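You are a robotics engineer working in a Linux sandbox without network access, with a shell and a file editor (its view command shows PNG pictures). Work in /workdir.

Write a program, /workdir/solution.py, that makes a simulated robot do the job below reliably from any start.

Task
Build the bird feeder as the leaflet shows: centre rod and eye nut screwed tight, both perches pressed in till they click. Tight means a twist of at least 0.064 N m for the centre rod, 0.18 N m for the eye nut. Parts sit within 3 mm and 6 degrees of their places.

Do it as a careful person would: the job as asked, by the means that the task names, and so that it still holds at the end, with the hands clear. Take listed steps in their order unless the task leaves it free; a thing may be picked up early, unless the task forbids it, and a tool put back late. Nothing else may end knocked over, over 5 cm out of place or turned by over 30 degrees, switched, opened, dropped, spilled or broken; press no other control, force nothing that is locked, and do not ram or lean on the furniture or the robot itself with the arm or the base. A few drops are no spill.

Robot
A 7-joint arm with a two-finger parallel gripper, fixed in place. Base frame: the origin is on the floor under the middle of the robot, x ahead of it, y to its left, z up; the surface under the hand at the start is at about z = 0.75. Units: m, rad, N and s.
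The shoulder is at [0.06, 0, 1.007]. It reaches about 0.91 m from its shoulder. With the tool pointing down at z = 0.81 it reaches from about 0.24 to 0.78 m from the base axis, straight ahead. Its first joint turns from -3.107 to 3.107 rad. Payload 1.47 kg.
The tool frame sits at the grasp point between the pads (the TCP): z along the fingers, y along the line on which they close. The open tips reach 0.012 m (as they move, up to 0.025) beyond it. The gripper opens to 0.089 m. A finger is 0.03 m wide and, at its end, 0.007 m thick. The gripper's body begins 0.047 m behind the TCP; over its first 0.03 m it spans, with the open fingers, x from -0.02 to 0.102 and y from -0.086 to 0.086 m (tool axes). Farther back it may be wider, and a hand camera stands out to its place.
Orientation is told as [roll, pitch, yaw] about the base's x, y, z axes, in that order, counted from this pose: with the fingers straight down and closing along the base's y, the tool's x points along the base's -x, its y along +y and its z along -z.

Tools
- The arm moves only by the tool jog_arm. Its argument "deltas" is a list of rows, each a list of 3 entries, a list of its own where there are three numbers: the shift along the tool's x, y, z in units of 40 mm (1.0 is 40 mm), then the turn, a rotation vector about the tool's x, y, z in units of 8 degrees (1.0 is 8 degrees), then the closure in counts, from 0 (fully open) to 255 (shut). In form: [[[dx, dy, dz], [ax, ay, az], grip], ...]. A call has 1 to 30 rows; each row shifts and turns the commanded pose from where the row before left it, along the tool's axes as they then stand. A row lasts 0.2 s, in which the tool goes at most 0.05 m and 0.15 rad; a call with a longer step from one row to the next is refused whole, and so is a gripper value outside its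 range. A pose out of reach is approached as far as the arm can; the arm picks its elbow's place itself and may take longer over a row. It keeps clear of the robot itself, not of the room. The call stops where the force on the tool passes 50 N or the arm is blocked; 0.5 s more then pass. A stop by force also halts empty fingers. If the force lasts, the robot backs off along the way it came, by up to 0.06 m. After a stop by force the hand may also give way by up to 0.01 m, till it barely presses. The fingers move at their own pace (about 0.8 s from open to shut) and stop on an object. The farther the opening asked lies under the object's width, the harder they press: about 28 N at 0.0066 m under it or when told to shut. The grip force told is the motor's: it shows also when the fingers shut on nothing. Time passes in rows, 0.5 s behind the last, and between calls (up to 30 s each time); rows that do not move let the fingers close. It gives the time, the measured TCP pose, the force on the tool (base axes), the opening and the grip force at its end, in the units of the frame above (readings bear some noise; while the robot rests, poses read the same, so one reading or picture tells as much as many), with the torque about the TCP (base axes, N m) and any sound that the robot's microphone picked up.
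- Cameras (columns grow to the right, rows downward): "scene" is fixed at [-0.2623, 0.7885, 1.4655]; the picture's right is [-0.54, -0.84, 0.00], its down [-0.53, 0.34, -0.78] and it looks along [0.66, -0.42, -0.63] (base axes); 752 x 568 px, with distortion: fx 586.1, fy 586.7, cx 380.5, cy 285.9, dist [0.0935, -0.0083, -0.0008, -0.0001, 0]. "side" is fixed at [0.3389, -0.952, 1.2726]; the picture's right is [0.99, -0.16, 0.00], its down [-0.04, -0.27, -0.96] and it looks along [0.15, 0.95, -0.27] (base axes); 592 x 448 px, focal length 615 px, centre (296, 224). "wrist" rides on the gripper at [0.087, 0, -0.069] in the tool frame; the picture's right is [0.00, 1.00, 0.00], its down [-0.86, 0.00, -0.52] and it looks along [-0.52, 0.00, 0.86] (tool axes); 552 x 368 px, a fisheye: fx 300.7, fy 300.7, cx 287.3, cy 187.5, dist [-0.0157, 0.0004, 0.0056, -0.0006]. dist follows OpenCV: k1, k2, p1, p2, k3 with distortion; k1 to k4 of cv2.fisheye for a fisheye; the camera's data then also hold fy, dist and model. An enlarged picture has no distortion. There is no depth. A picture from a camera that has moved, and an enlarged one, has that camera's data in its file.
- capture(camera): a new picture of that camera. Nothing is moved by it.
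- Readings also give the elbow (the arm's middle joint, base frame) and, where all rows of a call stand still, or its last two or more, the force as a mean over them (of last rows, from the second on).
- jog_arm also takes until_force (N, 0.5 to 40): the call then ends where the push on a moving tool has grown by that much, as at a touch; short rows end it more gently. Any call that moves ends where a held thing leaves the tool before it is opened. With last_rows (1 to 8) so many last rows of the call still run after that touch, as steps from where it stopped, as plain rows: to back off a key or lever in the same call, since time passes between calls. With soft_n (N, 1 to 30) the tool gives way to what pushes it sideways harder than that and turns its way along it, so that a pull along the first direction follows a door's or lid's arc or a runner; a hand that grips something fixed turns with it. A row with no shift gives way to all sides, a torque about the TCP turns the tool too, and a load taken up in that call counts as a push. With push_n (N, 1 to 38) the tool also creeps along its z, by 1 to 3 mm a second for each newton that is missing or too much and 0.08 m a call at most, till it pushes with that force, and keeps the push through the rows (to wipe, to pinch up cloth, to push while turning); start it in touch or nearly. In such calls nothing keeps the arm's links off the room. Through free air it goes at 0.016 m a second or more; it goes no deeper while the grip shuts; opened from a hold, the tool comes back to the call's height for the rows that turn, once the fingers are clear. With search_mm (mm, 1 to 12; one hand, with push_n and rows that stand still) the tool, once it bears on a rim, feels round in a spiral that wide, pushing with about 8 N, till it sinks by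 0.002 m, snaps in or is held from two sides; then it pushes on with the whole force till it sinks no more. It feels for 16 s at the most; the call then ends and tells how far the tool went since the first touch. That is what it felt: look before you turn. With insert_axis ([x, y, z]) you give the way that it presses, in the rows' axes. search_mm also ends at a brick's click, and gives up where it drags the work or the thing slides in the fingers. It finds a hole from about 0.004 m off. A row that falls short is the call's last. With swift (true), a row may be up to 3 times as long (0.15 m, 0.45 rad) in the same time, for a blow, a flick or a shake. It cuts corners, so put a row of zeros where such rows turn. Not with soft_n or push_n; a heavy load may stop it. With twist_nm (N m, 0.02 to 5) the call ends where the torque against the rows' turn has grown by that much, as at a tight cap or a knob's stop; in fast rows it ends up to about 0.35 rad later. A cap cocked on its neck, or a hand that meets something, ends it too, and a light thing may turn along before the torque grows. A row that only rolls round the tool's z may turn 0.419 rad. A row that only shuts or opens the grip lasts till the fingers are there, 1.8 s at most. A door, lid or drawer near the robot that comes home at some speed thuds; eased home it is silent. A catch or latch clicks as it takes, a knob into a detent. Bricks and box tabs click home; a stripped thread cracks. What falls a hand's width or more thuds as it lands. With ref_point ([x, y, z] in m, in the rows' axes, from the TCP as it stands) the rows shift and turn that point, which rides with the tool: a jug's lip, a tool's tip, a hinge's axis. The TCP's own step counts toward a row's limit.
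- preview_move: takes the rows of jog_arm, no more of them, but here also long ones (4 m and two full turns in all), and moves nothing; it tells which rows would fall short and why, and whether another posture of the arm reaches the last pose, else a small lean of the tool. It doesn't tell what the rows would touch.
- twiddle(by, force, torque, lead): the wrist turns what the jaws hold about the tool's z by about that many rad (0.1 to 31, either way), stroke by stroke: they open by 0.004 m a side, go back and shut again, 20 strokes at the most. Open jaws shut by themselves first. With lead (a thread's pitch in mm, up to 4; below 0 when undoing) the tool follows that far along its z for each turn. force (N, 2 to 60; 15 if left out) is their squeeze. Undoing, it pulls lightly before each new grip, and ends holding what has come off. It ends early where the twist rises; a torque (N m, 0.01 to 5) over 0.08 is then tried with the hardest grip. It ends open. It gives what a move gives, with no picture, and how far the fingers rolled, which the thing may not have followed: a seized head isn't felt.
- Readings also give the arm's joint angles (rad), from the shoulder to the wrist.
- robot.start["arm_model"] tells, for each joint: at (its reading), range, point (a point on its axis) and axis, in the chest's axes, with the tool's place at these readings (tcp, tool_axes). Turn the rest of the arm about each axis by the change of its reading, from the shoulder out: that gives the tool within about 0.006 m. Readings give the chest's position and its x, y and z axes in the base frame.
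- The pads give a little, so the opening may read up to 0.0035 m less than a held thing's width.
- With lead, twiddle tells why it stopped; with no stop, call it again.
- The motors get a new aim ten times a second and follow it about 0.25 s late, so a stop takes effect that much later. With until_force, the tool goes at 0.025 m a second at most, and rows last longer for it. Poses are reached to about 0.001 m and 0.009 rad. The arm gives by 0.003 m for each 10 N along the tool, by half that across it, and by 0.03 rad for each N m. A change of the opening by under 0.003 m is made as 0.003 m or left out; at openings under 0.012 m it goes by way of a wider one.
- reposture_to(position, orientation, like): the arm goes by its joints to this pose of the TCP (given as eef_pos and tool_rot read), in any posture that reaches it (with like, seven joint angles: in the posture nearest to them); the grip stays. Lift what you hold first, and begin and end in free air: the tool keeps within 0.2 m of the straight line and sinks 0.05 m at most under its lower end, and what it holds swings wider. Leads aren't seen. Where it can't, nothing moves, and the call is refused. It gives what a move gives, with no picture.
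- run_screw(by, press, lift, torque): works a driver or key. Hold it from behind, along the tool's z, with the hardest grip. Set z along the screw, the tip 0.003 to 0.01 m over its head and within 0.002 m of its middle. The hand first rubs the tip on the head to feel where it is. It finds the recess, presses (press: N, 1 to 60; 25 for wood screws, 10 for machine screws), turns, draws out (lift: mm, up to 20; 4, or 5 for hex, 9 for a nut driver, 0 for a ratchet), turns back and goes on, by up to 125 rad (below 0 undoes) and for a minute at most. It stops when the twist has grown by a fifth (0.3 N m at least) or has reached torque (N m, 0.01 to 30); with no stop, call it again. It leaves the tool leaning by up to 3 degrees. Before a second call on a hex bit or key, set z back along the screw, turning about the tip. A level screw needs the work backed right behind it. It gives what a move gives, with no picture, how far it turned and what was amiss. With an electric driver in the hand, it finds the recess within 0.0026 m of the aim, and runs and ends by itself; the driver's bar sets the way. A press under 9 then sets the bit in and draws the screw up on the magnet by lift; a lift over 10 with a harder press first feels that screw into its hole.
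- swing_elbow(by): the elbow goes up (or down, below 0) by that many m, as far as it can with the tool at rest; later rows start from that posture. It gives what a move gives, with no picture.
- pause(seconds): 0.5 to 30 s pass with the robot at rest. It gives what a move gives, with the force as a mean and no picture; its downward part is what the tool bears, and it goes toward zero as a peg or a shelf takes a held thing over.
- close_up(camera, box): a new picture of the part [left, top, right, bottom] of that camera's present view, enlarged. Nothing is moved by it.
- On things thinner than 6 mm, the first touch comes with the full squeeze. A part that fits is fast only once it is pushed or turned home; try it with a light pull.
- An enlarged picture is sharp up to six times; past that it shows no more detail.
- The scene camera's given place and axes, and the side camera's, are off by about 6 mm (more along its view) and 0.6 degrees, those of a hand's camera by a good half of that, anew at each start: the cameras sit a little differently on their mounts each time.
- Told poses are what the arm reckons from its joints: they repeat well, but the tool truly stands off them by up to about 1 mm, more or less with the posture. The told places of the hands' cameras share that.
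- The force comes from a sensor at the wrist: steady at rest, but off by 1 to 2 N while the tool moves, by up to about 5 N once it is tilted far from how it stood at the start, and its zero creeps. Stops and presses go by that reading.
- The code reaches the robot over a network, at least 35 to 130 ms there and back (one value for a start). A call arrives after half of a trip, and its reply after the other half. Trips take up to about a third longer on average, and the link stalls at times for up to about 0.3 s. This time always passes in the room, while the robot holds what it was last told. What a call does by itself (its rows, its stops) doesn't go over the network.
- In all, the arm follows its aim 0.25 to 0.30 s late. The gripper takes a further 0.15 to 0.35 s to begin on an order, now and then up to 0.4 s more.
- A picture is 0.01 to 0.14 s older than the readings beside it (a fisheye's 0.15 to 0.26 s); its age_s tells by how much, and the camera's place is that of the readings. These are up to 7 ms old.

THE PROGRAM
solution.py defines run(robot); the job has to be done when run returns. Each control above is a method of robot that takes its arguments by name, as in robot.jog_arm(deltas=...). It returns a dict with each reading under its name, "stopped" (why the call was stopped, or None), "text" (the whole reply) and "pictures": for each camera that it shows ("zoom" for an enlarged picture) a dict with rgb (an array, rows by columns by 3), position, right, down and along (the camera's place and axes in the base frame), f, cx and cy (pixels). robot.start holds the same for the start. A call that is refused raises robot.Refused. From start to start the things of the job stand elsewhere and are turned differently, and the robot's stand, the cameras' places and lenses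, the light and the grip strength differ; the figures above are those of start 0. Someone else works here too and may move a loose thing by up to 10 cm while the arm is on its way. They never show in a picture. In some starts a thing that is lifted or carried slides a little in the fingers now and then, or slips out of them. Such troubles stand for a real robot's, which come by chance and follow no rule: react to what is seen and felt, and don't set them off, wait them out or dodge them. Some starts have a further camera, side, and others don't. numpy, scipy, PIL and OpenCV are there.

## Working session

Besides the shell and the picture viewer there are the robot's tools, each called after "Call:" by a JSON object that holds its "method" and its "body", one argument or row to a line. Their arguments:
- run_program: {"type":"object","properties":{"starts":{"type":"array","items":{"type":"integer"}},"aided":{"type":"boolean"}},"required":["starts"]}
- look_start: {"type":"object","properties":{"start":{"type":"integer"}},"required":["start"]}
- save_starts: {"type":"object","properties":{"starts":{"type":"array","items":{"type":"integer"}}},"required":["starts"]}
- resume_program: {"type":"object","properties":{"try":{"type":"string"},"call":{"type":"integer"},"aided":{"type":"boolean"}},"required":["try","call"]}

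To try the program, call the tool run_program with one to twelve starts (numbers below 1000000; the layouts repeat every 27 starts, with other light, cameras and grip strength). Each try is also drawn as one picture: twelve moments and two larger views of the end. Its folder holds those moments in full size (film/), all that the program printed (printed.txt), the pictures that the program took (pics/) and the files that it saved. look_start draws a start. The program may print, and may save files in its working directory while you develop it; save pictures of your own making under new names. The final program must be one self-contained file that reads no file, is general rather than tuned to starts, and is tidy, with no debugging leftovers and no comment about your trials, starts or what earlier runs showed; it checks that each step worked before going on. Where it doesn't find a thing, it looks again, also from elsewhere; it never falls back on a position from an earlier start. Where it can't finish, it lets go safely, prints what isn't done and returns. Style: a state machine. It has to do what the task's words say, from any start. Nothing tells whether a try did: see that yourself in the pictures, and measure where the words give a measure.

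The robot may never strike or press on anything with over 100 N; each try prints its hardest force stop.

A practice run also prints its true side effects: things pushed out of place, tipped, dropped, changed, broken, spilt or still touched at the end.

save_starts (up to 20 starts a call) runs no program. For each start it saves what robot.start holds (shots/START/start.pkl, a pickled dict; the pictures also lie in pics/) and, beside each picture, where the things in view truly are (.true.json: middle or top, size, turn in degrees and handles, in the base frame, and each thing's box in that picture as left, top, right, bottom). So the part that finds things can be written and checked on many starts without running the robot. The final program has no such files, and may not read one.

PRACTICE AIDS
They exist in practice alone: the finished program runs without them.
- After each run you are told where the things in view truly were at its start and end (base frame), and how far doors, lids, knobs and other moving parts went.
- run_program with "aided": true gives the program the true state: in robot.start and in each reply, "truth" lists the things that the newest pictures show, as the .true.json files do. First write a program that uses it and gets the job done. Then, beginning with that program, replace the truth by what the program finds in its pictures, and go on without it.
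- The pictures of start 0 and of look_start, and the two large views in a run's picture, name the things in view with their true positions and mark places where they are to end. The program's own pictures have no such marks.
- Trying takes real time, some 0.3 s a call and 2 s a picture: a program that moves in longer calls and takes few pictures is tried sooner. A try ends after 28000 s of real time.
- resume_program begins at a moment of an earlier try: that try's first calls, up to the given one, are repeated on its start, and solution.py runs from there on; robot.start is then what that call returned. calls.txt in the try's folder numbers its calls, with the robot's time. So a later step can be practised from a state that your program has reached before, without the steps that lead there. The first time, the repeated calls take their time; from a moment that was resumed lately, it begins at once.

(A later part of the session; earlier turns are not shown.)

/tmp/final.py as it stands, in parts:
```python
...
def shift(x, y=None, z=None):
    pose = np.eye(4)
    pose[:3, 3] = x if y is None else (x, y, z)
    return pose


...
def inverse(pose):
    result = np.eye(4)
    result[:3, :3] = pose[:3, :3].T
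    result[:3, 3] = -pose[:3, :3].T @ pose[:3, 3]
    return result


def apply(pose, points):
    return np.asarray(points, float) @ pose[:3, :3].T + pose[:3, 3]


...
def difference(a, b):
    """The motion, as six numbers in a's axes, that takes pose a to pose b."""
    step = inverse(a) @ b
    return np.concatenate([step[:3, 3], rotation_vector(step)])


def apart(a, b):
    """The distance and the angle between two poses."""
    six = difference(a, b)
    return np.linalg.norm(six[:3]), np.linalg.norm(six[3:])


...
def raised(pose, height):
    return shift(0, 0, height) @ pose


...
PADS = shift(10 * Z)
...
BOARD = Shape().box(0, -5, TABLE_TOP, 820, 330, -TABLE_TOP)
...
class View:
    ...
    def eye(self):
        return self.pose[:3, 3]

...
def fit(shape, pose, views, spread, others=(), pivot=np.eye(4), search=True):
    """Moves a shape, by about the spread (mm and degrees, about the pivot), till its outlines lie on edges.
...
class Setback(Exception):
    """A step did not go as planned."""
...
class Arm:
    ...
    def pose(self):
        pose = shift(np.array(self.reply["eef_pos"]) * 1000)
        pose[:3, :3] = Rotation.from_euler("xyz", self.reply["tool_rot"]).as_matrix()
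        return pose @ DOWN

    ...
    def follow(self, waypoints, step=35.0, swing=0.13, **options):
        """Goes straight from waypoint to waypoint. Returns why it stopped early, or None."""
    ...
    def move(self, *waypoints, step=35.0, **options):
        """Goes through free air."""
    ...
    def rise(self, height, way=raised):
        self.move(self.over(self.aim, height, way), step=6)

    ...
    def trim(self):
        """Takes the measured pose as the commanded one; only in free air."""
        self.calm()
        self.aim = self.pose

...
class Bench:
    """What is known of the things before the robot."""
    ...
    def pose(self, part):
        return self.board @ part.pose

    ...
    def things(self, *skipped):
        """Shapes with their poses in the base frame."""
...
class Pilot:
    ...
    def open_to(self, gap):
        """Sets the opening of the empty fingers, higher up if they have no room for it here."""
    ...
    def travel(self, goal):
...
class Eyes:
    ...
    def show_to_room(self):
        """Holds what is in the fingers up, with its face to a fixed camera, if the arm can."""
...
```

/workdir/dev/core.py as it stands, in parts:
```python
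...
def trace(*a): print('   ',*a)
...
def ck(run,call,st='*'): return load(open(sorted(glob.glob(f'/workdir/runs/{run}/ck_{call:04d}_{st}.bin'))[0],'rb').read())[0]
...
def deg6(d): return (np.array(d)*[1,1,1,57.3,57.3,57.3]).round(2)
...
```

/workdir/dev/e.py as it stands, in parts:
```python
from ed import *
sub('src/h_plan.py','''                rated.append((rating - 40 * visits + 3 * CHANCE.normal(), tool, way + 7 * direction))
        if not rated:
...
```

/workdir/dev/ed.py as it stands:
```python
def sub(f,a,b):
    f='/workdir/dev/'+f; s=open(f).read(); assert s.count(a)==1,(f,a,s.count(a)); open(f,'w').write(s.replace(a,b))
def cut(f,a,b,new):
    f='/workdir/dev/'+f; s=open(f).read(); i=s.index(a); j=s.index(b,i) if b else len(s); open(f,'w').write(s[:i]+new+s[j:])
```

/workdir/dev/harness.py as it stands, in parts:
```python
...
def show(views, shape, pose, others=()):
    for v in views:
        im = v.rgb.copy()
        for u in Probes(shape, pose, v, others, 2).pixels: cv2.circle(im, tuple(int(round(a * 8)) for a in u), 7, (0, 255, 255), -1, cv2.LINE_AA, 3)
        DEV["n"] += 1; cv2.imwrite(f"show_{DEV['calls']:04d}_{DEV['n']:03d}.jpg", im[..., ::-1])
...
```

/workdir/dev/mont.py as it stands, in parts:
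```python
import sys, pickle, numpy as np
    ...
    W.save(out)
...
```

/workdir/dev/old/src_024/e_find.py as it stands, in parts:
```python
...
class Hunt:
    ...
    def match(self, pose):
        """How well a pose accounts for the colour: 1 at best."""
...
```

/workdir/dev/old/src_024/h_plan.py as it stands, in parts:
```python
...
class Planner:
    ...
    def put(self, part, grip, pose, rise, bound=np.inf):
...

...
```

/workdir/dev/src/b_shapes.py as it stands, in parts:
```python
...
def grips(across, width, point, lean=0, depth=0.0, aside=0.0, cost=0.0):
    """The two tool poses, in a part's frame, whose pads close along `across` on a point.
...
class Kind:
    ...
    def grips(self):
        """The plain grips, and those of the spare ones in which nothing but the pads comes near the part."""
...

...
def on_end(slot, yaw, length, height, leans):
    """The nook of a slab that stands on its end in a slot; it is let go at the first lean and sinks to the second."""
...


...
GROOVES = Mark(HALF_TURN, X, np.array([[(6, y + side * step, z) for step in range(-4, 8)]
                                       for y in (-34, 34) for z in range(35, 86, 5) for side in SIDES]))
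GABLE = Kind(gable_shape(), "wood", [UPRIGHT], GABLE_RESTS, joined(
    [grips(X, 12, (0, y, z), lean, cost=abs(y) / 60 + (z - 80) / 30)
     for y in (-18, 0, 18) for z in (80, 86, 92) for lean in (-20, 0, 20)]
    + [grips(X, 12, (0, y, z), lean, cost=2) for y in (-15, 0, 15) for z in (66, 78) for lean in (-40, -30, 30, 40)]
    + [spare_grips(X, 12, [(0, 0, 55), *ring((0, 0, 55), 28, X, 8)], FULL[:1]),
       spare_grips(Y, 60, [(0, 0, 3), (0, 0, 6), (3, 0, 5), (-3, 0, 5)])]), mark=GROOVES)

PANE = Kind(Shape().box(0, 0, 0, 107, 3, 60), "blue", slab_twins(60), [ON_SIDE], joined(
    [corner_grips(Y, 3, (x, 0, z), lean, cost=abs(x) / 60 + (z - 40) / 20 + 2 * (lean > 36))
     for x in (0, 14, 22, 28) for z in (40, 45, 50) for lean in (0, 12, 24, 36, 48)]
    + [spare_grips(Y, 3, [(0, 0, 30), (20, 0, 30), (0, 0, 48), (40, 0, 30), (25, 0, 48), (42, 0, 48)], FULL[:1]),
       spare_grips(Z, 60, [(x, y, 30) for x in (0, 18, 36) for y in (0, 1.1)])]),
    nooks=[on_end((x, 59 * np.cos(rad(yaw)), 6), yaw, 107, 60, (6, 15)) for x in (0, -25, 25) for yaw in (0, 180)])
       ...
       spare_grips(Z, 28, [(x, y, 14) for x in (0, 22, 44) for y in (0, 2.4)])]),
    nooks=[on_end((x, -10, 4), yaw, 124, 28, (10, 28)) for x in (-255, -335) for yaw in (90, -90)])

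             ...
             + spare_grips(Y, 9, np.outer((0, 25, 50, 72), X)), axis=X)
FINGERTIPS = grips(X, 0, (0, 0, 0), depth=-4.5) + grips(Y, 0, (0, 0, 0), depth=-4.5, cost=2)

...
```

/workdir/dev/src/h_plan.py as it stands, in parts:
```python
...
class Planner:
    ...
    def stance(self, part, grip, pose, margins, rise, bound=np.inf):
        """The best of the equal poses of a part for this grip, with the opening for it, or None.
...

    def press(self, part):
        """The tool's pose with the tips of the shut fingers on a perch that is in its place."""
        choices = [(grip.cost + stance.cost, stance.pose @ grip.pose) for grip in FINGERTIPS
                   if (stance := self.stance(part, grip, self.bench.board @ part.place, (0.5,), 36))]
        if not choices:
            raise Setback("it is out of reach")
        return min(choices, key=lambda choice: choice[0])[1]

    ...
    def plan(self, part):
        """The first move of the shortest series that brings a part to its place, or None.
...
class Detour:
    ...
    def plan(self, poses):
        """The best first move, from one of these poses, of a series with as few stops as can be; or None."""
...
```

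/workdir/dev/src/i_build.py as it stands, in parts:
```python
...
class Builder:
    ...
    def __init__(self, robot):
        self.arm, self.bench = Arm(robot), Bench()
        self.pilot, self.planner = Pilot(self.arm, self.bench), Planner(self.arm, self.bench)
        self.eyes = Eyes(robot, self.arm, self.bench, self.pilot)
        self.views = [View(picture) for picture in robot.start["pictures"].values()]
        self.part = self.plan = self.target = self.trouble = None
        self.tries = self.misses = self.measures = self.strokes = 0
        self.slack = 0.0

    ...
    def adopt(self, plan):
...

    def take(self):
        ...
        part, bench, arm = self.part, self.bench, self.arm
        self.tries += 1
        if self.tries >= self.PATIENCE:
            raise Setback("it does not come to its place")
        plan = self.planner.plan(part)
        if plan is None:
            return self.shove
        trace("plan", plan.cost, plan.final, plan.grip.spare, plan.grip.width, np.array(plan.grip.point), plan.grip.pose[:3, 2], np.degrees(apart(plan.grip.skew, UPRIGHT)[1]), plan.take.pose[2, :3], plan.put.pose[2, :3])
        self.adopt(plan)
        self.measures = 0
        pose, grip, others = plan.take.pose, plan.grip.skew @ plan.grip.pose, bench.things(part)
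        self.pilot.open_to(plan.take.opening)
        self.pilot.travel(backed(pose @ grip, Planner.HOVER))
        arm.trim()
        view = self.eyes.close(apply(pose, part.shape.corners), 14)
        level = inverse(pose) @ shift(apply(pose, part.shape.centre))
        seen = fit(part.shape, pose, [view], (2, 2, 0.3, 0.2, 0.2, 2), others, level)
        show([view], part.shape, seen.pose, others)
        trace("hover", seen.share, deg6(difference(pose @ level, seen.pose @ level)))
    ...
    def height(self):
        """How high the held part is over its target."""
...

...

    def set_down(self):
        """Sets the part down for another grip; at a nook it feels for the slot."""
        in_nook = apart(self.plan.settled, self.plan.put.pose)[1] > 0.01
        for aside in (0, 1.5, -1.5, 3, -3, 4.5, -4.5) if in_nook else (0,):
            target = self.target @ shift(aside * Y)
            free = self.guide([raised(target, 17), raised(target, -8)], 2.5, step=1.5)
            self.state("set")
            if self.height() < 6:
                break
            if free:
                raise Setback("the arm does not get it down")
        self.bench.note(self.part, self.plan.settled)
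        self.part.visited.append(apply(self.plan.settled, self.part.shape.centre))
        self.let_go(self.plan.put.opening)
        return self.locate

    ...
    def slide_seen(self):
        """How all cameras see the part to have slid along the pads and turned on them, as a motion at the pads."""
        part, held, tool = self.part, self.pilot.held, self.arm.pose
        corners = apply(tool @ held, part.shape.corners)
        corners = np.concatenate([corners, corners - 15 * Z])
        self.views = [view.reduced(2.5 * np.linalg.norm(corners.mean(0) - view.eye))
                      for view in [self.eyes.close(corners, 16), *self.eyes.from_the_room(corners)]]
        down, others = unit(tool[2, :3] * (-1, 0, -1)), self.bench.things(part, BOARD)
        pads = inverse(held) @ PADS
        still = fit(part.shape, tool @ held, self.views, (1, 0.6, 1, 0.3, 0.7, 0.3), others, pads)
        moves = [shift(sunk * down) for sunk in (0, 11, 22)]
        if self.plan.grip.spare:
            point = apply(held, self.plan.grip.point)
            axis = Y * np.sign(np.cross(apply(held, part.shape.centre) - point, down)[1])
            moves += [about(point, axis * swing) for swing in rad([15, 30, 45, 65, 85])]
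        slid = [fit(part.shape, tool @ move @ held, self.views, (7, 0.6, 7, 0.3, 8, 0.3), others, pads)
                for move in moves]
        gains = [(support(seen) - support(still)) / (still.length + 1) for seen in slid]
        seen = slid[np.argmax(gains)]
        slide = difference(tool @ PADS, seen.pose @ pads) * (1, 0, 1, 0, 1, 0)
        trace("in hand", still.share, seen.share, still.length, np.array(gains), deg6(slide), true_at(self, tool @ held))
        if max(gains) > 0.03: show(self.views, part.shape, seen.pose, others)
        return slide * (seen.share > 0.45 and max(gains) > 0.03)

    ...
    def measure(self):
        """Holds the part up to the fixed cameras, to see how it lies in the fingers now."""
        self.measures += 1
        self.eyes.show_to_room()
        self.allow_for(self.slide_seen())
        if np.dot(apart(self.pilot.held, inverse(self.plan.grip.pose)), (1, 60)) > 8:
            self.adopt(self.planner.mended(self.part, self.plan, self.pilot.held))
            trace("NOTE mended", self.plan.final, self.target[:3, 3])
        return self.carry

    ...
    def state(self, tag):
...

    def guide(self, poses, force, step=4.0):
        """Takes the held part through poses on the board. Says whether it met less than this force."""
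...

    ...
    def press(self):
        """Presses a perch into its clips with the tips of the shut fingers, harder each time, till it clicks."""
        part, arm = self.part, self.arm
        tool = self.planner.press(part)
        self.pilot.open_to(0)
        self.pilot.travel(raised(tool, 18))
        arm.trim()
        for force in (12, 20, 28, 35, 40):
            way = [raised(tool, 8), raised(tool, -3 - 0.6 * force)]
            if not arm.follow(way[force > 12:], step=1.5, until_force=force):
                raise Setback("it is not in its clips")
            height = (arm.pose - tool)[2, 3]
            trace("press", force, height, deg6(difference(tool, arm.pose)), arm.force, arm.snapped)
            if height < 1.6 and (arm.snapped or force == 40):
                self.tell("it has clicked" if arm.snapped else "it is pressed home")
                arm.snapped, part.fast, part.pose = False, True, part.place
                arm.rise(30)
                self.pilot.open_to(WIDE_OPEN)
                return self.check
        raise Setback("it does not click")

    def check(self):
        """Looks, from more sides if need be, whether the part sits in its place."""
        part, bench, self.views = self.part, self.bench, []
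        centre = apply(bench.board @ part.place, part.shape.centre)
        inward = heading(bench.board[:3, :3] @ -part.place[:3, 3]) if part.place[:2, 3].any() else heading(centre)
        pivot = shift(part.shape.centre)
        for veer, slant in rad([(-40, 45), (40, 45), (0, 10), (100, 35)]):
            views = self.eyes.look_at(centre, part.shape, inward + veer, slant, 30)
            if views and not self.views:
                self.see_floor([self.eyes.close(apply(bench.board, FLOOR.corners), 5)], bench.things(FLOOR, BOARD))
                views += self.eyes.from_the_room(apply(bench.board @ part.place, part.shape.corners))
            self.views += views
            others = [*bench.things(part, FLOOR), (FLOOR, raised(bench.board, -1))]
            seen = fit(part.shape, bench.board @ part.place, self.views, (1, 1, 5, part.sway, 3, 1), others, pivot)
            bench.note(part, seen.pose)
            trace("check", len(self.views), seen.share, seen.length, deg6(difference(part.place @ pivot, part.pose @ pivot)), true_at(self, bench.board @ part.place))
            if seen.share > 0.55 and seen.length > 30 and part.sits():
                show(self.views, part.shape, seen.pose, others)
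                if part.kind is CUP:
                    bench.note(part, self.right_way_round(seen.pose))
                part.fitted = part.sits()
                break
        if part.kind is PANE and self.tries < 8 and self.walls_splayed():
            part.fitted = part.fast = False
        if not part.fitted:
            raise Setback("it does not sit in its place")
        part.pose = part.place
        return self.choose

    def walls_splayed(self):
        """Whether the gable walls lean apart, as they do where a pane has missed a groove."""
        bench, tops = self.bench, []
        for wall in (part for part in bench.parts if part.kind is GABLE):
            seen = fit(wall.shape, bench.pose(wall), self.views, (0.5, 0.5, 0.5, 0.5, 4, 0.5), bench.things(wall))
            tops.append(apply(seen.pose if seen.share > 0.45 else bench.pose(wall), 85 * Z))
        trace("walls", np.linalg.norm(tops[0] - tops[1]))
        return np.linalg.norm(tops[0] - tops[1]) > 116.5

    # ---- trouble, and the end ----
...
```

```bash
cd /workdir/dev && cat harness.py | head -90; sed -n '648,656p' /workdir/runs/034_start2719/replies.txt | cut -c1-200; ls /workdir/runs/034_start2719/pics | sed -n 1,12p; cat /workdir/runs/034_start2719/pics/$(ls /workdir/runs/034_start2719/pics | grep json | sed -n 20p)
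```

```text
# ---------------- development harness ----------------
import base64, io, pickle, zlib, os, traceback
np.set_printoptions(suppress=True, linewidth=200, precision=2)
DEV = {"calls": 0, "n": 0, "robot": None, "log": None, "b": None}
def deg6(d): return (np.array(d) * [1, 1, 1, 57.3, 57.3, 57.3]).round(2)
def trace(*a):
    f = lambda x: f"{x:.2f}" if isinstance(x, (float, np.floating)) else x
    if DEV["log"] is None: DEV["log"] = open("trace.txt", "w")
    print("   ", *map(f, a), file=DEV["log"], flush=True)
def show(views, shape, pose, others=()):
    for v in views:
        im = v.rgb.copy()
        for u in Probes(shape, pose, v, others, 2).pixels: cv2.circle(im, tuple(int(round(a * 8)) for a in u), 7, (0, 255, 255), -1, cv2.LINE_AA, 3)
        DEV["n"] += 1; cv2.imwrite(f"show_{DEV['calls']:04d}_{DEV['n']:03d}.jpg", im[..., ::-1])
ALWAYS = False
def true_at(b, pose):
    """true middle of the part less the believed one, in board axes, counted from the true floor"""
    if "truth" not in DEV: return ""
    c = apply(pose, b.part.shape.centre)
    word = {"first gable wall": "gable", "second gable wall": "gable", "first trough board": "trough", "second trough board": "trough"}.get(b.part.name, b.part.name.split()[-1])
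    ts = [t for t in DEV["truth"] if word in t["name"]]; fl = [t for t in DEV["truth"] if "floor" in t["name"]]
    if not ts or not fl: return "no truth"
    t = min(ts, key=lambda t: np.linalg.norm(np.array(t["centre"]) * 1000 - c))
    off = np.array(fl[0]["centre"]) * 1000 - apply(b.bench.board, (0, 0, 16))
    return f"TRUE {((np.array(t['centre']) * 1000 - off - c) @ b.bench.board[:3, :3]).round(1)} tilt {t.get('tilt')}/{np.degrees(angle_between(pose[:3, 2], Z)):.0f}"
class Proxy:
    def __init__(s, robot): s._r = robot; s.start = robot.start; s.Refused = robot.Refused
    def __getattr__(s, name):
        def call(**k):
            DEV["calls"] += 1
            r = getattr(s._r, name)(**k)
            if "truth" in r and "pictures" in r and r["pictures"]: DEV["truth"] = r["truth"] + [t for t in DEV.get("truth", []) if not any(u["name"] == t["name"] for u in r["truth"])]
            with open("replies.txt", "a") as f: print(DEV["calls"], name, {a: b for a, b in k.items() if a != "deltas"}, len(k.get("deltas", [])), r["text"][:1500].replace("\n", " | "), file=f)
            return r
        return call
def _named():
    g = globals(); d = {}
    for n, v in list(g.items()):
        if isinstance(v, (Kind, Shape)): d[n] = v
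        if isinstance(v, Kind): d[n + ".shape"] = v.shape
    d["robot"] = DEV["robot"]; return d
class P(pickle.Pickler):
    def persistent_id(s, o):
        if isinstance(o, type) and o.__name__ in globals() and globals()[o.__name__] is o: return "class:" + o.__name__
        return s.ids.get(id(o))
class U(pickle.Unpickler):
    def persistent_load(s, k): return globals()[k[6:]] if k.startswith("class:") else _named()[k]
View.__getstate__ = lambda s: {k: v for k, v in s.__dict__.items() if k not in ("smooth", "tones")}
def _set(s, d):
    s.__dict__.update(d); s.smooth = cv2.GaussianBlur(s.rgb.astype(np.float32), (0, 0), 0.8); s.tones = np.log(s.smooth + 25)
View.__setstate__ = _set
def dump(o):
    f = io.BytesIO(); p = P(f); p.ids = {id(v): k for k, v in _named().items()}; p.dump(o); return zlib.compress(f.getvalue(), 1)
Bench.drift = np.eye(4); Part.sway = 3.0; Part.visited = []
def load(data): return U(io.BytesIO(zlib.decompress(data))).load()
def on_state(b, state):
    name = state.__name__; part = b.part.name if b.part else ""
    trace(f"[{DEV['calls']}] t={b.arm.reply['clock']:.0f} {name} {part}")
    b.truth = DEV.get("truth")
    open(f"ck_{DEV['calls']:04d}_{name}.bin", "wb").write(dump((b, name, DEV["calls"])))
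    if STOP and eval(STOP): raise SystemExit
def run(robot):
    DEV["robot"] = Proxy(robot)
    if RESUME:
        b, name, DEV["calls"] = load(base64.b64decode(RESUME)); state = getattr(b, START or name)
        for part, fresh in zip(b.bench.parts, kit()): part.rim, part.release = fresh.rim, fresh.release
        if "patch" in globals(): patch(b)
    else:
        b = Builder(DEV["robot"]); state = b.find_board
    try:
        b.work(state)
    except SystemExit: pass
    except Exception: trace(traceback.format_exc()[-1200:]); print("CRASH")
    trace("end", b.arm.reply["clock"])
648 jog_arm {} 5 clock: 991.8 | eef_pos: [0.391, 0.2816, 0.9002] | tool_rot: [0.0, 0.207, -0.794] | wrist_force: [-0.4, -0.3, 0.4] | moment: [0.05, -0.03, -0.01] | finger_gap: 0.006 | grip_force: 0.0 
649 jog_arm {} 11 clock: 994.8 | eef_pos: [0.2887, 0.2855, 0.9671] | tool_rot: [0.003, -0.243, 0.077] | wrist_force: [0.0, -0.5, 0.8] | moment: [0.09, 0.07, 0.03] | finger_gap: 0.006 | grip_force: 0.1
650 jog_arm {} 1 clock: 995.6 | eef_pos: [0.2891, 0.2856, 0.9673] | tool_rot: [0.003, -0.243, 0.075] | wrist_force: [-0.2, -0.5, 0.7] | mean force: [-0.12, -0.58, 0.65] | moment: [0.09, 0.04, 0.03] | 
651 close_up {'camera': 'wrist', 'box': [207, 107, 367, 267]} 0 3.28 times; it has an f, cx and cy of its own
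652 close_up {'camera': 'wrist', 'box': [166, 25, 445, 257]} 0 1.61 times; it has an f, cx and cy of its own
653 close_up {'camera': 'scene', 'box': [365, 208, 457, 300]} 0 6.18 times; it has an f, cx and cy of its own
654 close_up {'camera': 'side', 'box': [246, 184, 338, 276]} 0 4.87 times; it has an f, cx and cy of its own
655 jog_arm {} 30 clock: 1003.0 | eef_pos: [0.4254, 0.1553, 0.9595] | tool_rot: [0.309, 0.04, -1.989] | wrist_force: [-0.1, -0.6, 1.0] | moment: [0.11, 0.09, 0.04] | finger_gap: 0.006 | grip_force: 0.
656 jog_arm {} 25 clock: 1008.7 | eef_pos: [0.5425, 0.042, 0.9514] | tool_rot: [0.002, 0.361, 2.515] | wrist_force: [-0.2, -0.6, 0.8] | moment: [0.13, 0.05, 0.05] | finger_gap: 0.006 | grip_force: 0.2
000_scene.json
000_scene.png
000_side.json
000_side.png
000_wrist.json
000_wrist.png
003_zoom.json
003_zoom.png
007_zoom.json
007_zoom.png
011_zoom.json
011_zoom.png
{"position": [0.1196, 0.3688, 0.9623], "right": [0.0034, 1.0, -0.0011], "down": [0.8582, -0.0023, 0.5133], "along": [0.5133, -0.0026, -0.8582], "f": 616.5, "cx": 274.1, "cy": 122.4, "age_s": 0.204}
```

```bash
cd /workdir/dev && cat > t49.py <<'E'
from core import *
import re
from multiprocessing import Pool
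def job(a):
    run,call,st,w=a
    try: b=ck(run,call,st)
    except Exception as e: return None
    bench=b.bench; out=[]
    for wall in bench.parts[2:4]:
        seen=fit(wall.shape,bench.pose(wall),b.views,(0.5,0.5,0.5,0.5,4,0.5),bench.things(wall))
        d=deg6(difference(bench.board@wall.place,seen.pose))
        top=apply(inverse(bench.board@wall.place)@seen.pose,85*Z)[0]
        out.append(f"share {seen.share:.2f} len {seen.length:4.0f} foot {d[0]:5.2f} lean {d[4]:5.2f} top {top:5.2f}")
    return f"{run} {call} {b.part.name:12s} {w} | "+" | ".join(out)
jobs=[]
for f in sorted(glob.glob('/workdir/runs/03[0234]*/trace.txt')):
    L=open(f).read().splitlines()
    for i,l in enumerate(L):
        if l.strip().startswith('walls'):
            n=next(x for x in L[i+1:] if x.strip().startswith('['))
            m=re.match(r'\s*\[(\d+)\] t=\d+ (\w+)',n)
            jobs.append((f.split('/')[3],int(m[1]),m[2],l.split()[-1]))
with Pool(4) as p:
    for r in p.imap(job,jobs):
        if r: print(r)
E
nproc; timeout 550 python3 t49.py
```

```text
2
030_start1080 311 first pane   112.39 | share 0.85 len  487 foot  0.01 lean -0.06 top -0.07 | share 0.83 len  492 foot -0.23 lean -0.06 top -0.31
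030_start1080 357 second pane  113.22 | share 0.85 len  395 foot -0.23 lean -0.68 top -1.24 | share 0.87 len  552 foot  0.22 lean -0.14 top  0.01
030_start1081 325 first pane   114.28 | share 0.84 len  612 foot -0.43 lean -1.06 top -2.01 | share 0.83 len  546 foot -0.24 lean -0.02 top -0.26
030_start1081 374 second pane  112.59 | share 0.80 len  360 foot -0.27 lean -0.13 top -0.45 | share 0.82 len  567 foot  0.08 lean -0.10 top -0.07
030_start1094 336 first pane   111.90 | share 0.83 len  314 foot  0.22 lean -0.10 top  0.08 | share 0.88 len  310 foot  0.09 lean -0.05 top  0.03
030_start1094 378 second pane  112.23 | share 0.84 len  265 foot -0.56 lean -0.11 top -0.73 | share 0.84 len  281 foot  0.65 lean -0.09 top  0.51
030_start1097 313 first pane   112.40 | share 0.83 len  547 foot -0.58 lean  0.36 top -0.05 | share 0.83 len  497 foot -0.03 lean -0.22 top -0.36
030_start1097 441 second pane  112.68 | share 0.83 len  529 foot -0.65 lean -0.12 top -0.83 | share 0.82 len  597 foot  0.27 lean -0.12 top  0.09
030_start1098 379 first pane   112.24 | share 0.84 len  591 foot -0.69 lean  0.46 top -0.01 | share 0.82 len  568 foot  0.09 lean -0.21 top -0.23
030_start1098 424 second pane  113.96 | share 0.87 len  280 foot -0.18 lean -0.50 top -0.92 | share 0.75 len  661 foot -0.60 lean -0.27 top -0.99
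030_start1099 369 first pane   112.39 | share 0.78 len  602 foot -0.66 lean  0.41 top -0.05 | share 0.84 len  561 foot -0.04 lean -0.22 top -0.37
030_start1099 419 second pane  113.13 | share 0.82 len  453 foot -1.18 lean  0.23 top -0.84 | share 0.80 len  589 foot  0.21 lean -0.21 top -0.09
030_start1100 361 first pane   112.24 | share 0.81 len  549 foot -0.12 lean  0.06 top -0.03 | share 0.86 len  466 foot -0.16 lean -0.02 top -0.20
030_start1100 419 second pane  112.30 | share 0.82 len  432 foot  0.01 lean -0.17 top -0.24 | share 0.81 len  583 foot -0.15 lean  0.08 top -0.03
030_start1104 316 first pane   111.96 | share 0.78 len  334 foot -0.81 lean  0.47 top -0.11 | share 0.84 len  353 foot  0.59 lean -0.29 top  0.15
030_start1104 426 second pane  111.79 | share 0.86 len  221 foot  0.39 lean -0.21 top  0.08 | share 0.86 len  256 foot  0.10 lean -0.01 top  0.09
032_start2702 316 first pane   112.12 | share 0.84 len  617 foot  0.03 lean -0.10 top -0.12 | share 0.85 len  608 foot  0.28 lean -0.18 top  0.01
032_start2702 366 second pane  112.03 | share 0.88 len  268 foot  0.63 lean -0.34 top  0.13 | share 0.87 len  642 foot  0.31 lean -0.27 top -0.08
032_start2704 367 first pane   112.35 | share 0.79 len  542 foot -0.04 lean -0.08 top -0.17 | share 0.80 len  463 foot -0.56 lean  0.25 top -0.19
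032_start2704 428 second pane  112.83 | share 0.83 len  404 foot  0.04 lean -0.55 top -0.78 | share 0.80 len  370 foot -0.33 lean  0.18 top -0.06
032_start2706 402 first pane   112.44 | share 0.84 len  616 foot -0.79 lean  0.27 top -0.38 | share 0.85 len  694 foot  0.05 lean -0.08 top -0.07
032_start2706 449 second pane  112.41 | share 0.87 len  559 foot -0.73 lean  0.26 top -0.34 | share 0.87 len  575 foot  0.31 lean -0.24 top -0.04
032_start2709 307 first pane   118.52 | share 0.75 len  728 foot  0.32 lean -4.62 top -6.52 | share 0.39 len  706 foot  0.03 lean  0.21 top  0.34
032_start2709 349 first pane   112.46 | share 0.84 len  254 foot -0.14 lean  0.21 top  0.17 | share 0.87 len  293 foot -0.26 lean -0.25 top -0.63
032_start2709 395 second pane  113.20 | share 0.91 len  228 foot -0.11 lean  0.02 top -0.08 | share 0.86 len  270 foot -0.70 lean -0.45 top -1.37
032_start2715 304 first pane   111.73 | share 0.82 len  641 foot  0.25 lean -0.07 top  0.15 | share 0.84 len  629 foot  0.18 lean -0.04 top  0.13
032_start2715 366 second pane  118.88 | share 0.86 len  525 foot -1.35 lean  0.31 top -0.89 | share 0.84 len  555 foot  0.60 lean -4.45 top -5.99
032_start2715 415 second pane  117.47 | share 0.82 len  563 foot -1.28 lean  0.36 top -0.75 | share 0.85 len  555 foot  0.46 lean -3.49 top -4.72
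032_start2715 463 second pane  116.30 | share 0.85 len  520 foot -1.24 lean  0.33 top -0.75 | share 0.85 len  549 foot  0.41 lean -2.72 top -3.63
032_start2723 304 first pane   112.54 | share 0.88 len  325 foot -0.62 lean  0.20 top -0.33 | share 0.89 len  352 foot  0.16 lean -0.26 top -0.22
032_start2723 351 second pane  112.62 | share 0.84 len  306 foot -0.41 lean -0.07 top -0.52 | share 0.86 len  366 foot  0.15 lean -0.17 top -0.10
032_start2725 312 first pane   112.32 | share 0.75 len  466 foot -0.80 lean  0.42 top -0.18 | share 0.80 len  616 foot  0.33 lean -0.36 top -0.20
032_start2725 364 second pane  112.75 | share 0.78 len  470 foot -1.51 lean  0.61 top -0.61 | share 0.77 len  545 foot  0.28 lean -0.30 top -0.16
033_start2700 320 first pane   112.34 | share 0.82 len  454 foot -0.19 lean  0.05 top -0.11 | share 0.84 len  490 foot -0.08 lean -0.10 top -0.23
033_start2700 367 second pane  112.39 | share 0.88 len  393 foot -0.62 lean  0.06 top -0.53 | share 0.87 len  410 foot  0.12 lean  0.01 top  0.13
033_start2701 314 first pane   113.65 | share 0.84 len  599 foot -0.85 lean  0.29 top -0.41 | share 0.87 len  634 foot -0.35 lean -0.68 top -1.36
033_start2701 373 second pane  112.30 | share 0.84 len  515 foot -0.09 lean -0.18 top -0.37 | share 0.85 len  615 foot  0.13 lean -0.01 top  0.12
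033_start2707 309 first pane   112.12 | share 0.79 len  479 foot -0.54 lean  0.38 top  0.02 | share 0.82 len  500 foot -0.00 lean -0.04 top -0.07
033_start2707 354 second pane  112.07 | share 0.88 len  333 foot  0.31 lean -0.05 top  0.23 | share 0.84 len  403 foot -0.52 lean  0.18 top -0.26
033_start2708 323 first pane   112.23 | share 0.81 len  582 foot -0.54 lean  0.33 top -0.06 | share 0.85 len  552 foot  0.01 lean -0.14 top -0.19
033_start2708 370 second pane  112.54 | share 0.83 len  474 foot -0.55 lean  0.11 top -0.39 | share 0.87 len  586 foot  0.17 lean -0.19 top -0.11
033_start2710 311 first pane   112.17 | share 0.83 len  616 foot -0.58 lean  0.38 top -0.01 | share 0.82 len  606 foot  0.07 lean -0.16 top -0.16
033_start2710 384 second pane  113.31 | share 0.85 len  467 foot -1.34 lean  0.21 top -1.02 | share 0.85 len  587 foot  0.22 lean -0.32 top -0.26
033_start2711 307 first pane   112.28 | share 0.81 len  603 foot  0.24 lean -0.15 top  0.02 | share 0.84 len  578 foot -0.20 lean -0.06 top -0.29
033_start2711 353 second pane  112.30 | share 0.80 len  341 foot -0.59 lean  0.09 top -0.46 | share 0.79 len  588 foot  0.37 lean -0.16 top  0.14
033_start2712 323 first pane   112.32 | share 0.84 len  579 foot -0.41 lean  0.40 top  0.18 | share 0.81 len  504 foot  0.34 lean -0.54 top -0.47
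033_start2712 368 second pane  112.22 | share 0.86 len  461 foot -0.31 lean  0.09 top -0.16 | share 0.88 len  623 foot  0.19 lean -0.18 top -0.07
033_start2722 305 first pane   112.42 | share 0.64 len  566 foot  0.12 lean -0.09 top -0.01 | share 0.55 len  513 foot -0.23 lean -0.14 top -0.44
033_start2722 351 second pane  115.67 | share 0.75 len  328 foot  0.03 lean -0.20 top -0.26 | share 0.57 len  368 foot -1.08 lean -1.53 top -3.35
034_start2711 352 first pane   112.55 | share 0.81 len  604 foot  0.14 lean -0.38 top -0.43 | share 0.84 len  562 foot -0.22 lean  0.07 top -0.13
034_start2711 397 second pane  112.51 | share 0.81 len  321 foot -0.60 lean  0.07 top -0.49 | share 0.75 len  582 foot  0.07 lean  0.10 top  0.23
034_start2713 318 first pane   121.38 | share 0.82 len  533 foot -0.06 lean -1.92 top -2.91 | share 0.84 len  607 foot  0.37 lean -4.61 top -6.46
034_start2713 361 first pane   112.47 | share 0.81 len  556 foot  0.04 lean -0.26 top -0.34 | share 0.86 len  570 foot -0.06 lean -0.04 top -0.12
034_start2713 478 second pane  112.15 | share 0.83 len  285 foot  0.03 lean -0.08 top -0.09 | share 0.81 len  603 foot -0.31 lean  0.17 top -0.05
034_start2714 446 first pane   112.14 | share 0.82 len  568 foot  0.09 lean -0.20 top -0.21 | share 0.85 len  597 foot  0.29 lean -0.15 top  0.07
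034_start2717 327 first pane   112.05 | share 0.80 len  539 foot  0.10 lean -0.03 top  0.06 | share 0.79 len  569 foot  0.39 lean -0.37 top -0.16
034_start2717 375 second pane  115.48 | share 0.81 len  468 foot -0.01 lean -0.01 top -0.02 | share 0.84 len  381 foot  0.13 lean -2.40 top -3.43
034_start2718 315 first pane   115.10 | share 0.58 len  426 foot  0.03 lean -2.06 top -3.02 | share 0.61 len  578 foot  0.29 lean -0.25 top -0.09
034_start2718 365 second pane  115.68 | share 0.52 len  391 foot  0.22 lean -2.50 top -3.49 | share 0.65 len  523 foot -0.75 lean  0.40 top -0.15
034_start2719 324 first pane   111.76 | share 0.82 len  562 foot  0.28 lean -0.08 top  0.16 | share 0.84 len  458 foot  0.07 lean  0.02 top  0.10
034_start2719 399 second pane  118.48 | share 0.84 len  292 foot  0.62 lean -4.26 top -5.70 | share 0.78 len  532 foot -0.58 lean -0.13 top -0.78
034_start2719 460 second pane  118.74 | share 0.38 len  622 foot -0.67 lean  0.41 top -0.07 | share 0.78 len  877 foot  0.07 lean -4.59 top -6.73
034_start2719 522 second pane  111.69 | share 0.46 len  677 foot -0.81 lean  0.76 top  0.31 | share 0.41 len  825 foot  0.59 lean -1.84 top -2.15
034_start2719 605 second pane  118.63 | share 0.78 len  665 foot  0.59 lean -4.87 top -6.63 | share 0.39 len  654 foot -0.89 lean -0.58 top -1.75
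034_start2720 377 first pane   112.22 | share 0.81 len  295 foot -0.63 lean  0.36 top -0.09 | share 0.87 len  345 foot  0.17 lean -0.24 top -0.19
034_start2720 421 second pane  112.19 | share 0.80 len  318 foot  0.30 lean -0.35 top -0.23 | share 0.85 len  271 foot  0.12 lean -0.04 top  0.06
034_start2722 307 first pane   112.61 | share 0.65 len  564 foot -0.79 lean  0.17 top -0.53 | share 0.56 len  500 foot  0.01 lean -0.05 top -0.06
034_start2722 352 second pane  115.58 | share 0.76 len  326 foot  0.08 lean -0.11 top -0.09 | share 0.56 len  366 foot -1.28 lean -1.47 top -3.46
```

```bash
cd /workdir/dev && cat > t50.py <<'E'
import glob,re,collections,numpy as np
R=collections.defaultdict(list)
for f in sorted(glob.glob('/workdir/runs/0[23]*/trace.txt')):
    if f.split('/')[3]<'025': continue
    st=None
    for l in open(f):
        m=re.match(r'\s*\[(\d+)\] t=\d+ (\w+) (.*)',l)
        if m: call,st,part=m[1],m[2],m[3].replace('first ','').replace('second ','')
        m=re.match(r'\s*in hand (\S+) (\S+) (\S+) \[(.*?)\] \[(.*?)\](.*)',l)
        if m and st in('line_up','measure'):
            g=max(map(float,m[4].split())); s=list(map(float,m[5].split()))
            if g<=0.03 and float(m[2])>0.45: R[part,st].append((abs(s[4]),f.split('/')[3],call,float(m[1]),m[6].strip()))
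for k,v in sorted(R.items()):
    a=np.array([x[0] for x in v]); print(k,len(a),np.percentile(a,[50,90]).round(2),[x for x in sorted(v)[::-1] if x[0]>1.2][:7])
E
python3 t50.py
```

```text
('centre rod', 'line_up') 58 [0.22 0.67] [(3.75, '032_start2722', '687', 0.52, ''), (1.68, '032_start2722', '112', 0.68, ''), (1.33, '026_start25', '86', 0.72, 'TRUE [0.1 0.6 0.2] tilt 0/0')]
('centre rod', 'measure') 3 [0.7  0.86] []
('eye nut', 'line_up') 128 [0.88 2.18] [(7.62, '032_start2704', '851', 0.61, ''), (5.63, '034_start2713', '832', 0.85, ''), (5.28, '027_start23', '752', 0.88, 'TRUE [-0.8  0.4  0.4] tilt 0/0'), (4.53, '027_start2', '710', 0.67, 'TRUE [ 1.5  0.1 -0.2] tilt 90/90'), (3.83, '034_start2711', '913', 0.58, ''), (3.69, '026_start25', '723', 0.69, 'TRUE [-0.4  0.6  0.2] tilt 0/0'), (3.5, '029_start1093', '824', 0.8, '')]
('eye nut', 'measure') 21 [0.66 1.7 ] [(2.8, '029_start1093', '757', 0.76, ''), (1.93, '029_start1091', '973', 0.75, ''), (1.7, '027_start25', '755', 0.88, 'TRUE [-0.3  0.2  1. ] tilt 65/65')]
('gable wall', 'line_up') 105 [0.11 0.28] [(2.7, '032_start2704', '274', 0.8, ''), (1.77, '026_start15', '199', 0.81, 'TRUE [-0.8 -0.5 -2.5] tilt 2/0')]
('pane', 'line_up') 112 [0.12 0.51] [(3.61, '026_start23', '334', 0.59, 'TRUE [-0.1  0.2 30.2] tilt 2/0'), (3.22, '027_start23', '323', 0.59, 'TRUE [-1.9  0.1 29.8] tilt 4/0'), (2.92, '032_start2715', '343', 0.9, ''), (2.47, '026_start25', '289', 0.52, 'TRUE [-2.2  0.1 12.1] tilt 1/0'), (2.33, '025_start15', '294', 0.86, 'TRUE [-1.4  0.2 -2.8] tilt 2/0')]
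('pane', 'measure') 9 [2.32 3.44] [(3.46, '034_start2719', '366', 0.88, ''), (3.44, '034_start2719', '353', 0.87, ''), (2.87, '026_start15', '283', 0.91, 'TRUE [ 0.3 -0.3 -2.1] tilt 25/25'), (2.8, '026_start15', '297', 0.91, 'TRUE [ 0.2 -1.7 -1.9] tilt 25/25'), (2.32, '034_start2719', '551', 0.89, ''), (2.31, '034_start2719', '564', 0.9, ''), (1.52, '033_start2710', '353', 0.47, '')]
('perch', 'line_up') 92 [0.14 0.38] []
('roof', 'line_up') 46 [0.1  0.35] []
('seed cup', 'line_up') 107 [0.52 1.49] [(21.05, '033_start2722', '667', 0.47, ''), (4.22, '030_start1094', '519', 0.88, ''), (3.57, '027_start1', '495', 0.91, 'TRUE [-0.6  0.3 -0.9] tilt 1/0'), (3.38, '027_start9', '487', 0.63, 'TRUE [-0.6  0.  -0.1] tilt 90/90'), (3.09, '033_start2701', '520', 0.91, ''), (2.9, '029_start1091', '561', 0.73, ''), (2.38, '032_start2709', '516', 0.72, '')]
('seed cup', 'measure') 6 [0.54 0.86] []
('seed wedge', 'line_up') 54 [0.16 0.56] [(2.56, '034_start2719', '173', 0.8, ''), (1.77, '034_start2711', '209', 0.78, '')]
('seed wedge', 'measure') 2 [3.54 3.59] [(3.6, '032_start2706', '230', 0.79, ''), (3.49, '032_start2706', '243', 0.82, '')]
('trough board', 'line_up') 108 [0.44 2.41] [(10.03, '026_start25', '420', 0.71, 'TRUE [0.  0.3 0.8] tilt 0/0'), (8.83, '032_start2704', '469', 0.95, ''), (4.31, '029_start1093', '448', 0.88, ''), (4.11, '033_start2712', '447', 0.81, ''), (3.81, '034_start2719', '703', 0.87, ''), (2.97, '029_start1088', '384', 0.96, ''), (2.92, '026_start2', '503', 0.79, 'TRUE [-0.2 -2.3 -3. ] tilt 8/0')]
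('trough board', 'measure') 24 [0.29 3.13] [(3.56, '030_start1100', '489', 0.91, ''), (3.51, '030_start1100', '503', 0.91, ''), (3.14, '034_start2717', '463', 0.84, ''), (3.11, '034_start2711', '512', 0.84, ''), (3.04, '034_start2711', '496', 0.8, ''), (2.33, '030_start1098', '539', 0.8, ''), (2.04, '026_start15', '488', 0.85, 'TRUE [ 0.5 -1.  -1. ] tilt 33/32')]
```

```bash
cd /workdir/dev && cat > t51.py <<'E'
from core import *
import re,collections
from multiprocessing import Pool
def job(a):
    run,call,st=a
    try: b=ck(run,call,st)
    except Exception as e: return None
    part,held,tool=b.part,b.pilot.held,b.arm.pose
    if b.pilot.load is None: return None
    pads=inverse(held)@PADS
    still=fit(part.shape,tool@held,b.views,(1,0.6,1,0.3,0.7,0.3),b.bench.things(part,BOARD),pads)
    return part.name.replace('first ','').replace('second ',''),abs(deg6(difference(tool@PADS,still.pose@pads))[4]),run,call,round(float(still.share),2),st
jobs=[]
for f in sorted(glob.glob('/workdir/runs/03[234]*/trace.txt')):
    L=open(f).read().splitlines(); st=None
    for i,l in enumerate(L):
        m=re.match(r'\s*\[(\d+)\] t=\d+ (\w+)',l)
        if m:
            if st=='line_up' and m[2] not in('measure','recover'): jobs.append((f.split('/')[3],int(m[1]),m[2]))
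            st=m[2]
R=collections.defaultdict(list)
with Pool(2) as p:
    for r in p.imap(job,jobs):
        if r: R[r[0]].append(r[1:])
for k,v in R.items():
    a=np.array([x[0] for x in v]); print(k,len(a),np.percentile(a,[50,90]).round(2),[(float(x[0]),*x[1:]) for x in sorted(v)[::-1] if x[0]>1.2][:8])
E
timeout 570 python3 t51.py
```

```text
centre rod 30 [0.24 0.53] []
seed wedge 24 [0.2  1.19] [(2.44, '034_start2719', 178, 0.8, 'lower'), (1.73, '034_start2711', 214, 0.78, 'lower'), (1.37, '032_start2706', 256, 0.59, 'lower')]
gable wall 46 [0.11 0.26] [(2.46, '032_start2704', 279, 0.8, 'tilt_in')]
pane 55 [0.09 0.32] [(2.68, '032_start2715', 348, 0.9, 'slide_in')]
trough board 57 [0.15 0.42] [(2.11, '034_start2714', 864, 0.86, 'tilt_in'), (1.44, '033_start2722', 395, 0.91, 'tilt_in')]
seed cup 51 [0.35 0.93] [(1.37, '032_start2709', 520, 0.72, 'tilt_in'), (1.21, '034_start2722', 512, 0.96, 'tilt_in')]
perch 42 [0.1  0.26] []
roof 21 [0.1  0.47] []
eye nut 59 [0.2  0.62] []
```

```bash
cd /workdir/dev && cp -r src old/src_034 && cat > e60.py <<'E'
from ed import *
# slide: the turn on the pads is also taken from the fit that stays near the believed pose
sub('src/i_build.py','''        seen = slid[np.argmax(gains)]
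        slide = difference(tool @ PADS, seen.pose @ pads) * (1, 0, 1, 0, 1, 0)
''','''        far = max(gains) > 0.03
        seen = slid[np.argmax(gains)] if far else still
        slide = difference(tool @ PADS, seen.pose @ pads) * (far, 0, far, 0, 1, 0)
''')
sub('src/i_build.py','''        if max(gains) > 0.03: show(self.views, part.shape, seen.pose, others)
        return slide * (seen.share > 0.45 and max(gains) > 0.03)''','''        if far: show(self.views, part.shape, seen.pose, others)
        return slide * (seen.share > 0.45)''')
sub('src/i_build.py','''        """Holds the part up to the fixed cameras, to see how it lies in the fingers now."""
        self.measures += 1
        self.eyes.show_to_room()
''','''        """Sees how the part lies in the fingers now; before it is put in, it is held up to the fixed cameras."""
        self.measures += 1
        if self.plan.final:
            self.eyes.show_to_room()
''')
# nooks
sub('src/b_shapes.py','''    nooks=[on_end((x, -10, 4), yaw, 124, 28, (10, 28)) for x in (-255, -335) for yaw in (90, -90)])''',
'''    nooks=[on_end((x, y, 4), 0, 124, 28, (2, 7)) for y in (-95, -135) for x in (270, 300, 330)])''')
sub('src/i_build.py','''    def set_down(self):
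        """Sets the part down for another grip; at a nook it feels for the slot."""
        in_nook = apart(self.plan.settled, self.plan.put.pose)[1] > 0.01
        for aside in (0, 1.5, -1.5, 3, -3, 4.5, -4.5) if in_nook else (0,):
            target = self.target @ shift(aside * Y)
            free = self.guide([raised(target, 17), raised(target, -8)], 2.5, step=1.5)
            self.state("set")
            if self.height() < 6:
                break
            if free:
                raise Setback("the arm does not get it down")
''','''    def poke(self, aside):
        """Lowers the held part, so far beside its target, till it touches. Returns how high it has stayed."""
        target = self.target @ shift(aside * Y)
        self.arm.rise(15 - self.height())
        free = self.guide([raised(target, 15), raised(target, -8)], 2.5, step=1.5)
        self.state(f"poke {aside:.1f}")
        if free and self.height() > 6:
            raise Setback("the arm does not get it down")
        return self.height()

    def feel_for_slot(self):
        """Pokes to both sides in turn, and ends where the part goes in deep or plainly deeper than elsewhere."""
        heights = {}
        for aside in sorted(np.linspace(-4.2, 4.2, 13), key=abs):
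            heights[aside] = self.poke(aside)
            best = min(heights, key=heights.get)
            if heights[best] < max(3.5, max(heights.values()) - 4.5):
                if best == aside or self.poke(best) < heights[best] + 2:
                    return
                del heights[best]
        raise Setback("it does not find the slot")

    def set_down(self):
        """Sets the part down for another grip."""
        if apart(self.plan.settled, self.plan.put.pose)[1] > 0.01:
            self.feel_for_slot()
        else:
            self.poke(0)
''')
# walls
sub('src/b_shapes.py','''FINGERTIPS = grips(X, 0, (0, 0, 0), depth=-4.5) + grips(Y, 0, (0, 0, 0), depth=-4.5, cost=2)''',
'''ON_PERCH = grips(X, 0, (0, 0, 0), depth=-4.5) + grips(Y, 0, (0, 0, 0), depth=-4.5, cost=2)''')
sub('src/b_shapes.py','''(-3, 0, 5)])]), mark=GROOVES)
''','''(-3, 0, 5)])]), mark=GROOVES)
BEHIND_WALL = grips(Y, 0, (-22, 0, 85))
''')
sub('src/h_plan.py','''    def press(self, part):
        """The tool's pose with the tips of the shut fingers on a perch that is in its place."""
        choices = [(grip.cost + stance.cost, stance.pose @ grip.pose) for grip in FINGERTIPS
''','''    def touch(self, part, touches):
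        """The tool's pose for the best of some touches, with the shut fingers, on a part that is in its place."""
        choices = [(grip.cost + stance.cost, stance.pose @ grip.pose) for grip in touches
''')
sub('src/i_build.py','''self.planner.press(part)''','''self.planner.touch(part, ON_PERCH)''')
sub('src/i_build.py','''        if part.kind is PANE and self.tries < 8 and self.walls_splayed():
            part.fitted = part.fast = False
        if not part.fitted:
''','''        if part.fitted and part.kind is PANE:
            lean, self.wall = self.worst_wall()
            if lean > 1.8 and self.pushes < 2:
                part.fitted = False
                return self.right_wall
            part.fitted = part.fast = lean < 3.6
        if not part.fitted:
''')
sub('src/i_build.py','''    def walls_splayed(self):
        """Whether the gable walls lean apart, as they do where a pane has missed a groove."""
        bench, tops = self.bench, []
        for wall in (part for part in bench.parts if part.kind is GABLE):
            seen = fit(wall.shape, bench.pose(wall), self.views, (0.5, 0.5, 0.5, 0.5, 4, 0.5), bench.things(wall))
            tops.append(apply(seen.pose if seen.share > 0.45 else bench.pose(wall), 85 * Z))
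        trace("walls", np.linalg.norm(tops[0] - tops[1]))
        return np.linalg.norm(tops[0] - tops[1]) > 116.5
''','''    def worst_wall(self):
        """How far the eaves of the gable wall that leans the most stand out, and that wall."""
        bench, leans = self.bench, []
        for wall in (part for part in bench.parts if part.kind is GABLE):
            seen = fit(wall.shape, bench.pose(wall), self.views, (0.5, 0.5, 0.5, 0.5, 4, 0.5), bench.things(wall))
            leans.append((-apply(inverse(bench.pose(wall)) @ seen.pose, 85 * Z)[0] * (seen.share > 0.45), wall))
        trace("walls", [round(float(lean), 1) for lean, _ in leans])
        return max(leans, key=lambda item: item[0])

    def right_wall(self):
        """Pushes a wall that a pane has tipped outwards upright again, with the side of the shut fingers."""
        arm, tool = self.arm, self.planner.touch(self.wall, BEHIND_WALL)
        inward = self.bench.pose(self.wall)[:3, 0]
        start = shift(-14 * inward) @ tool
        self.pushes += 1
        self.pilot.open_to(0)
        self.pilot.travel(raised(start, 35))
        arm.trim()
        if arm.follow([start], step=4, until_force=3):
            raise Setback("the fingers met something")
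        arm.follow([shift(0.6 * self.pushes * inward) @ tool], step=1.5, until_force=2 + 2 * self.pushes)
        trace("NOTE righted", deg6(difference(tool, arm.pose)), arm.force, arm.reply["stopped"])
        arm.move(start, step=5)
        arm.rise(35)
        return self.check
''')
sub('src/i_build.py','''        self.part = self.plan = self.target = self.trouble = None
        self.tries = self.misses = self.measures = self.strokes = 0''','''        self.part = self.plan = self.target = self.wall = self.trouble = None
        self.tries = self.misses = self.measures = self.pushes = self.strokes = 0''')
sub('src/i_build.py','''        self.adopt(plan)
        self.measures = 0
''','''        self.adopt(plan)
        self.measures = self.pushes = 0
''')
sub('harness.py','Bench.drift = np.eye(4);','Builder.pushes = 0; Bench.drift = np.eye(4);')
E
PYTHONPATH=. python3 e60.py; grep -n "twist\|stroke\|SETBACK" /workdir/runs/034_start2714/trace.txt | tail -14 | cut -c1-220; grep -n -B6 "out of reach" /workdir/runs/034_start2711/trace.txt | cut -c1-170 | head -60
```

```text
28:    SETBACK it slipped out of the fingers
64:    stroke 1 1.398 [-0.01, -0.06, -0.01] 0.14 [-0.21  0.4   0.14  0.06 -0.01 21.27] [-0.6  0.3 -0.1] 11.50 
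65:    stroke 2 1.382 [0.0, -0.12, -0.01] -0.66 [ 0.34 -0.04 -0.66  0.17  0.02 22.36] [-0.7  0.4 -0.1] 11.50 
66:    stroke 13 -1.391 [-0.02, -0.06, -0.08] -5.06 [   0.5     0.61   -5.06   -0.44    0.38 -173.43] [-0.2  0.4 -0.1] 11.50 stopped in row 3: th
68:    twist -0.00 [(13, 10)]
193:    SETBACK it slipped out of the fingers
269:    SETBACK it slipped out of the fingers
498:    SETBACK it slipped out of the fingers
547:    stroke 1 1.461 [-0.07, 0.17, 0.03] -2.21 [-1.03 -0.01 -2.21  0.1   0.32 17.16] [-2.7  2.1  0.8] 6.00 
548:    stroke 2 1.457 [0.0, -0.03, 0.04] -2.41 [-1.02 -0.19 -2.41 -0.04  0.41 17.62] [-2.2  2.8  0.6] 6.00 
549:    stroke 12 0.969 [-0.07, -0.02, -0.04] -7.71 [-0.78 -0.55 -7.71 -0.    0.18 46.4 ] [-1.3  0.6  0.7] 6.00 stopped in row 14: t
553:    stroke 13 0.831 [-0.09, 0.0, -0.17] -6.61 [-0.8  -0.67 -6.61  0.05  0.33 54.31] [-1.4  0.6  0.5] 6.00 stopped in row 2: th
555:    twist -0.02 [(25, 14), (25, 16), (29, 18), (34, 19), (32, 23), (58, 56)]
400-    plan 11.54 False True 32.80 [ 0.   0.  30.3] [ 0.   -0.71 -0.71] 0.00 [ 0.    0.98 -0.22] [0. 0. 1.]
401-    hover 0.78 [-0.27  0.32 -0.59  0.03  0.01  0.01]
402-    gap 32.80 [ 1.61 -0.06  0.44] [-0.26  0.22 -0.48 -0.21 -0.06  0.03] None
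403-    [856] t=1352 lift eye nut
404-    in hand 0.86 0.86 97.05 [-0.   -0.02 -0.34 -0.01 -0.11 -0.33 -0.37 -0.36] [-1.59 -0.    0.95  0.   -0.46  0.  ] 
405-    [861] t=1354 carry eye nut
406:    SETBACK a pose is out of reach
407-    [861] t=1354 recover eye nut
408-    [862] t=1357 measure eye nut
409-    in hand 0.84 0.85 178.29 [ 0.   -0.15 -0.5  -0.07 -0.25 -0.38 -0.41 -0.47] [-0.63 -0.    0.4   0.   -0.18 -0.  ] 
410-    [869] t=1366 carry eye nut
411:    SETBACK a pose is out of reach
412-    [869] t=1366 recover eye nut
413-    [870] t=1368 measure eye nut
414-    in hand 0.84 0.84 178.33 [ 0.   -0.17 -0.51 -0.06 -0.2  -0.38 -0.41 -0.47] [-0.61  0.    0.52  0.    0.06 -0.  ] 
415-    [875] t=1370 carry eye nut
416:    SETBACK a pose is out of reach
```

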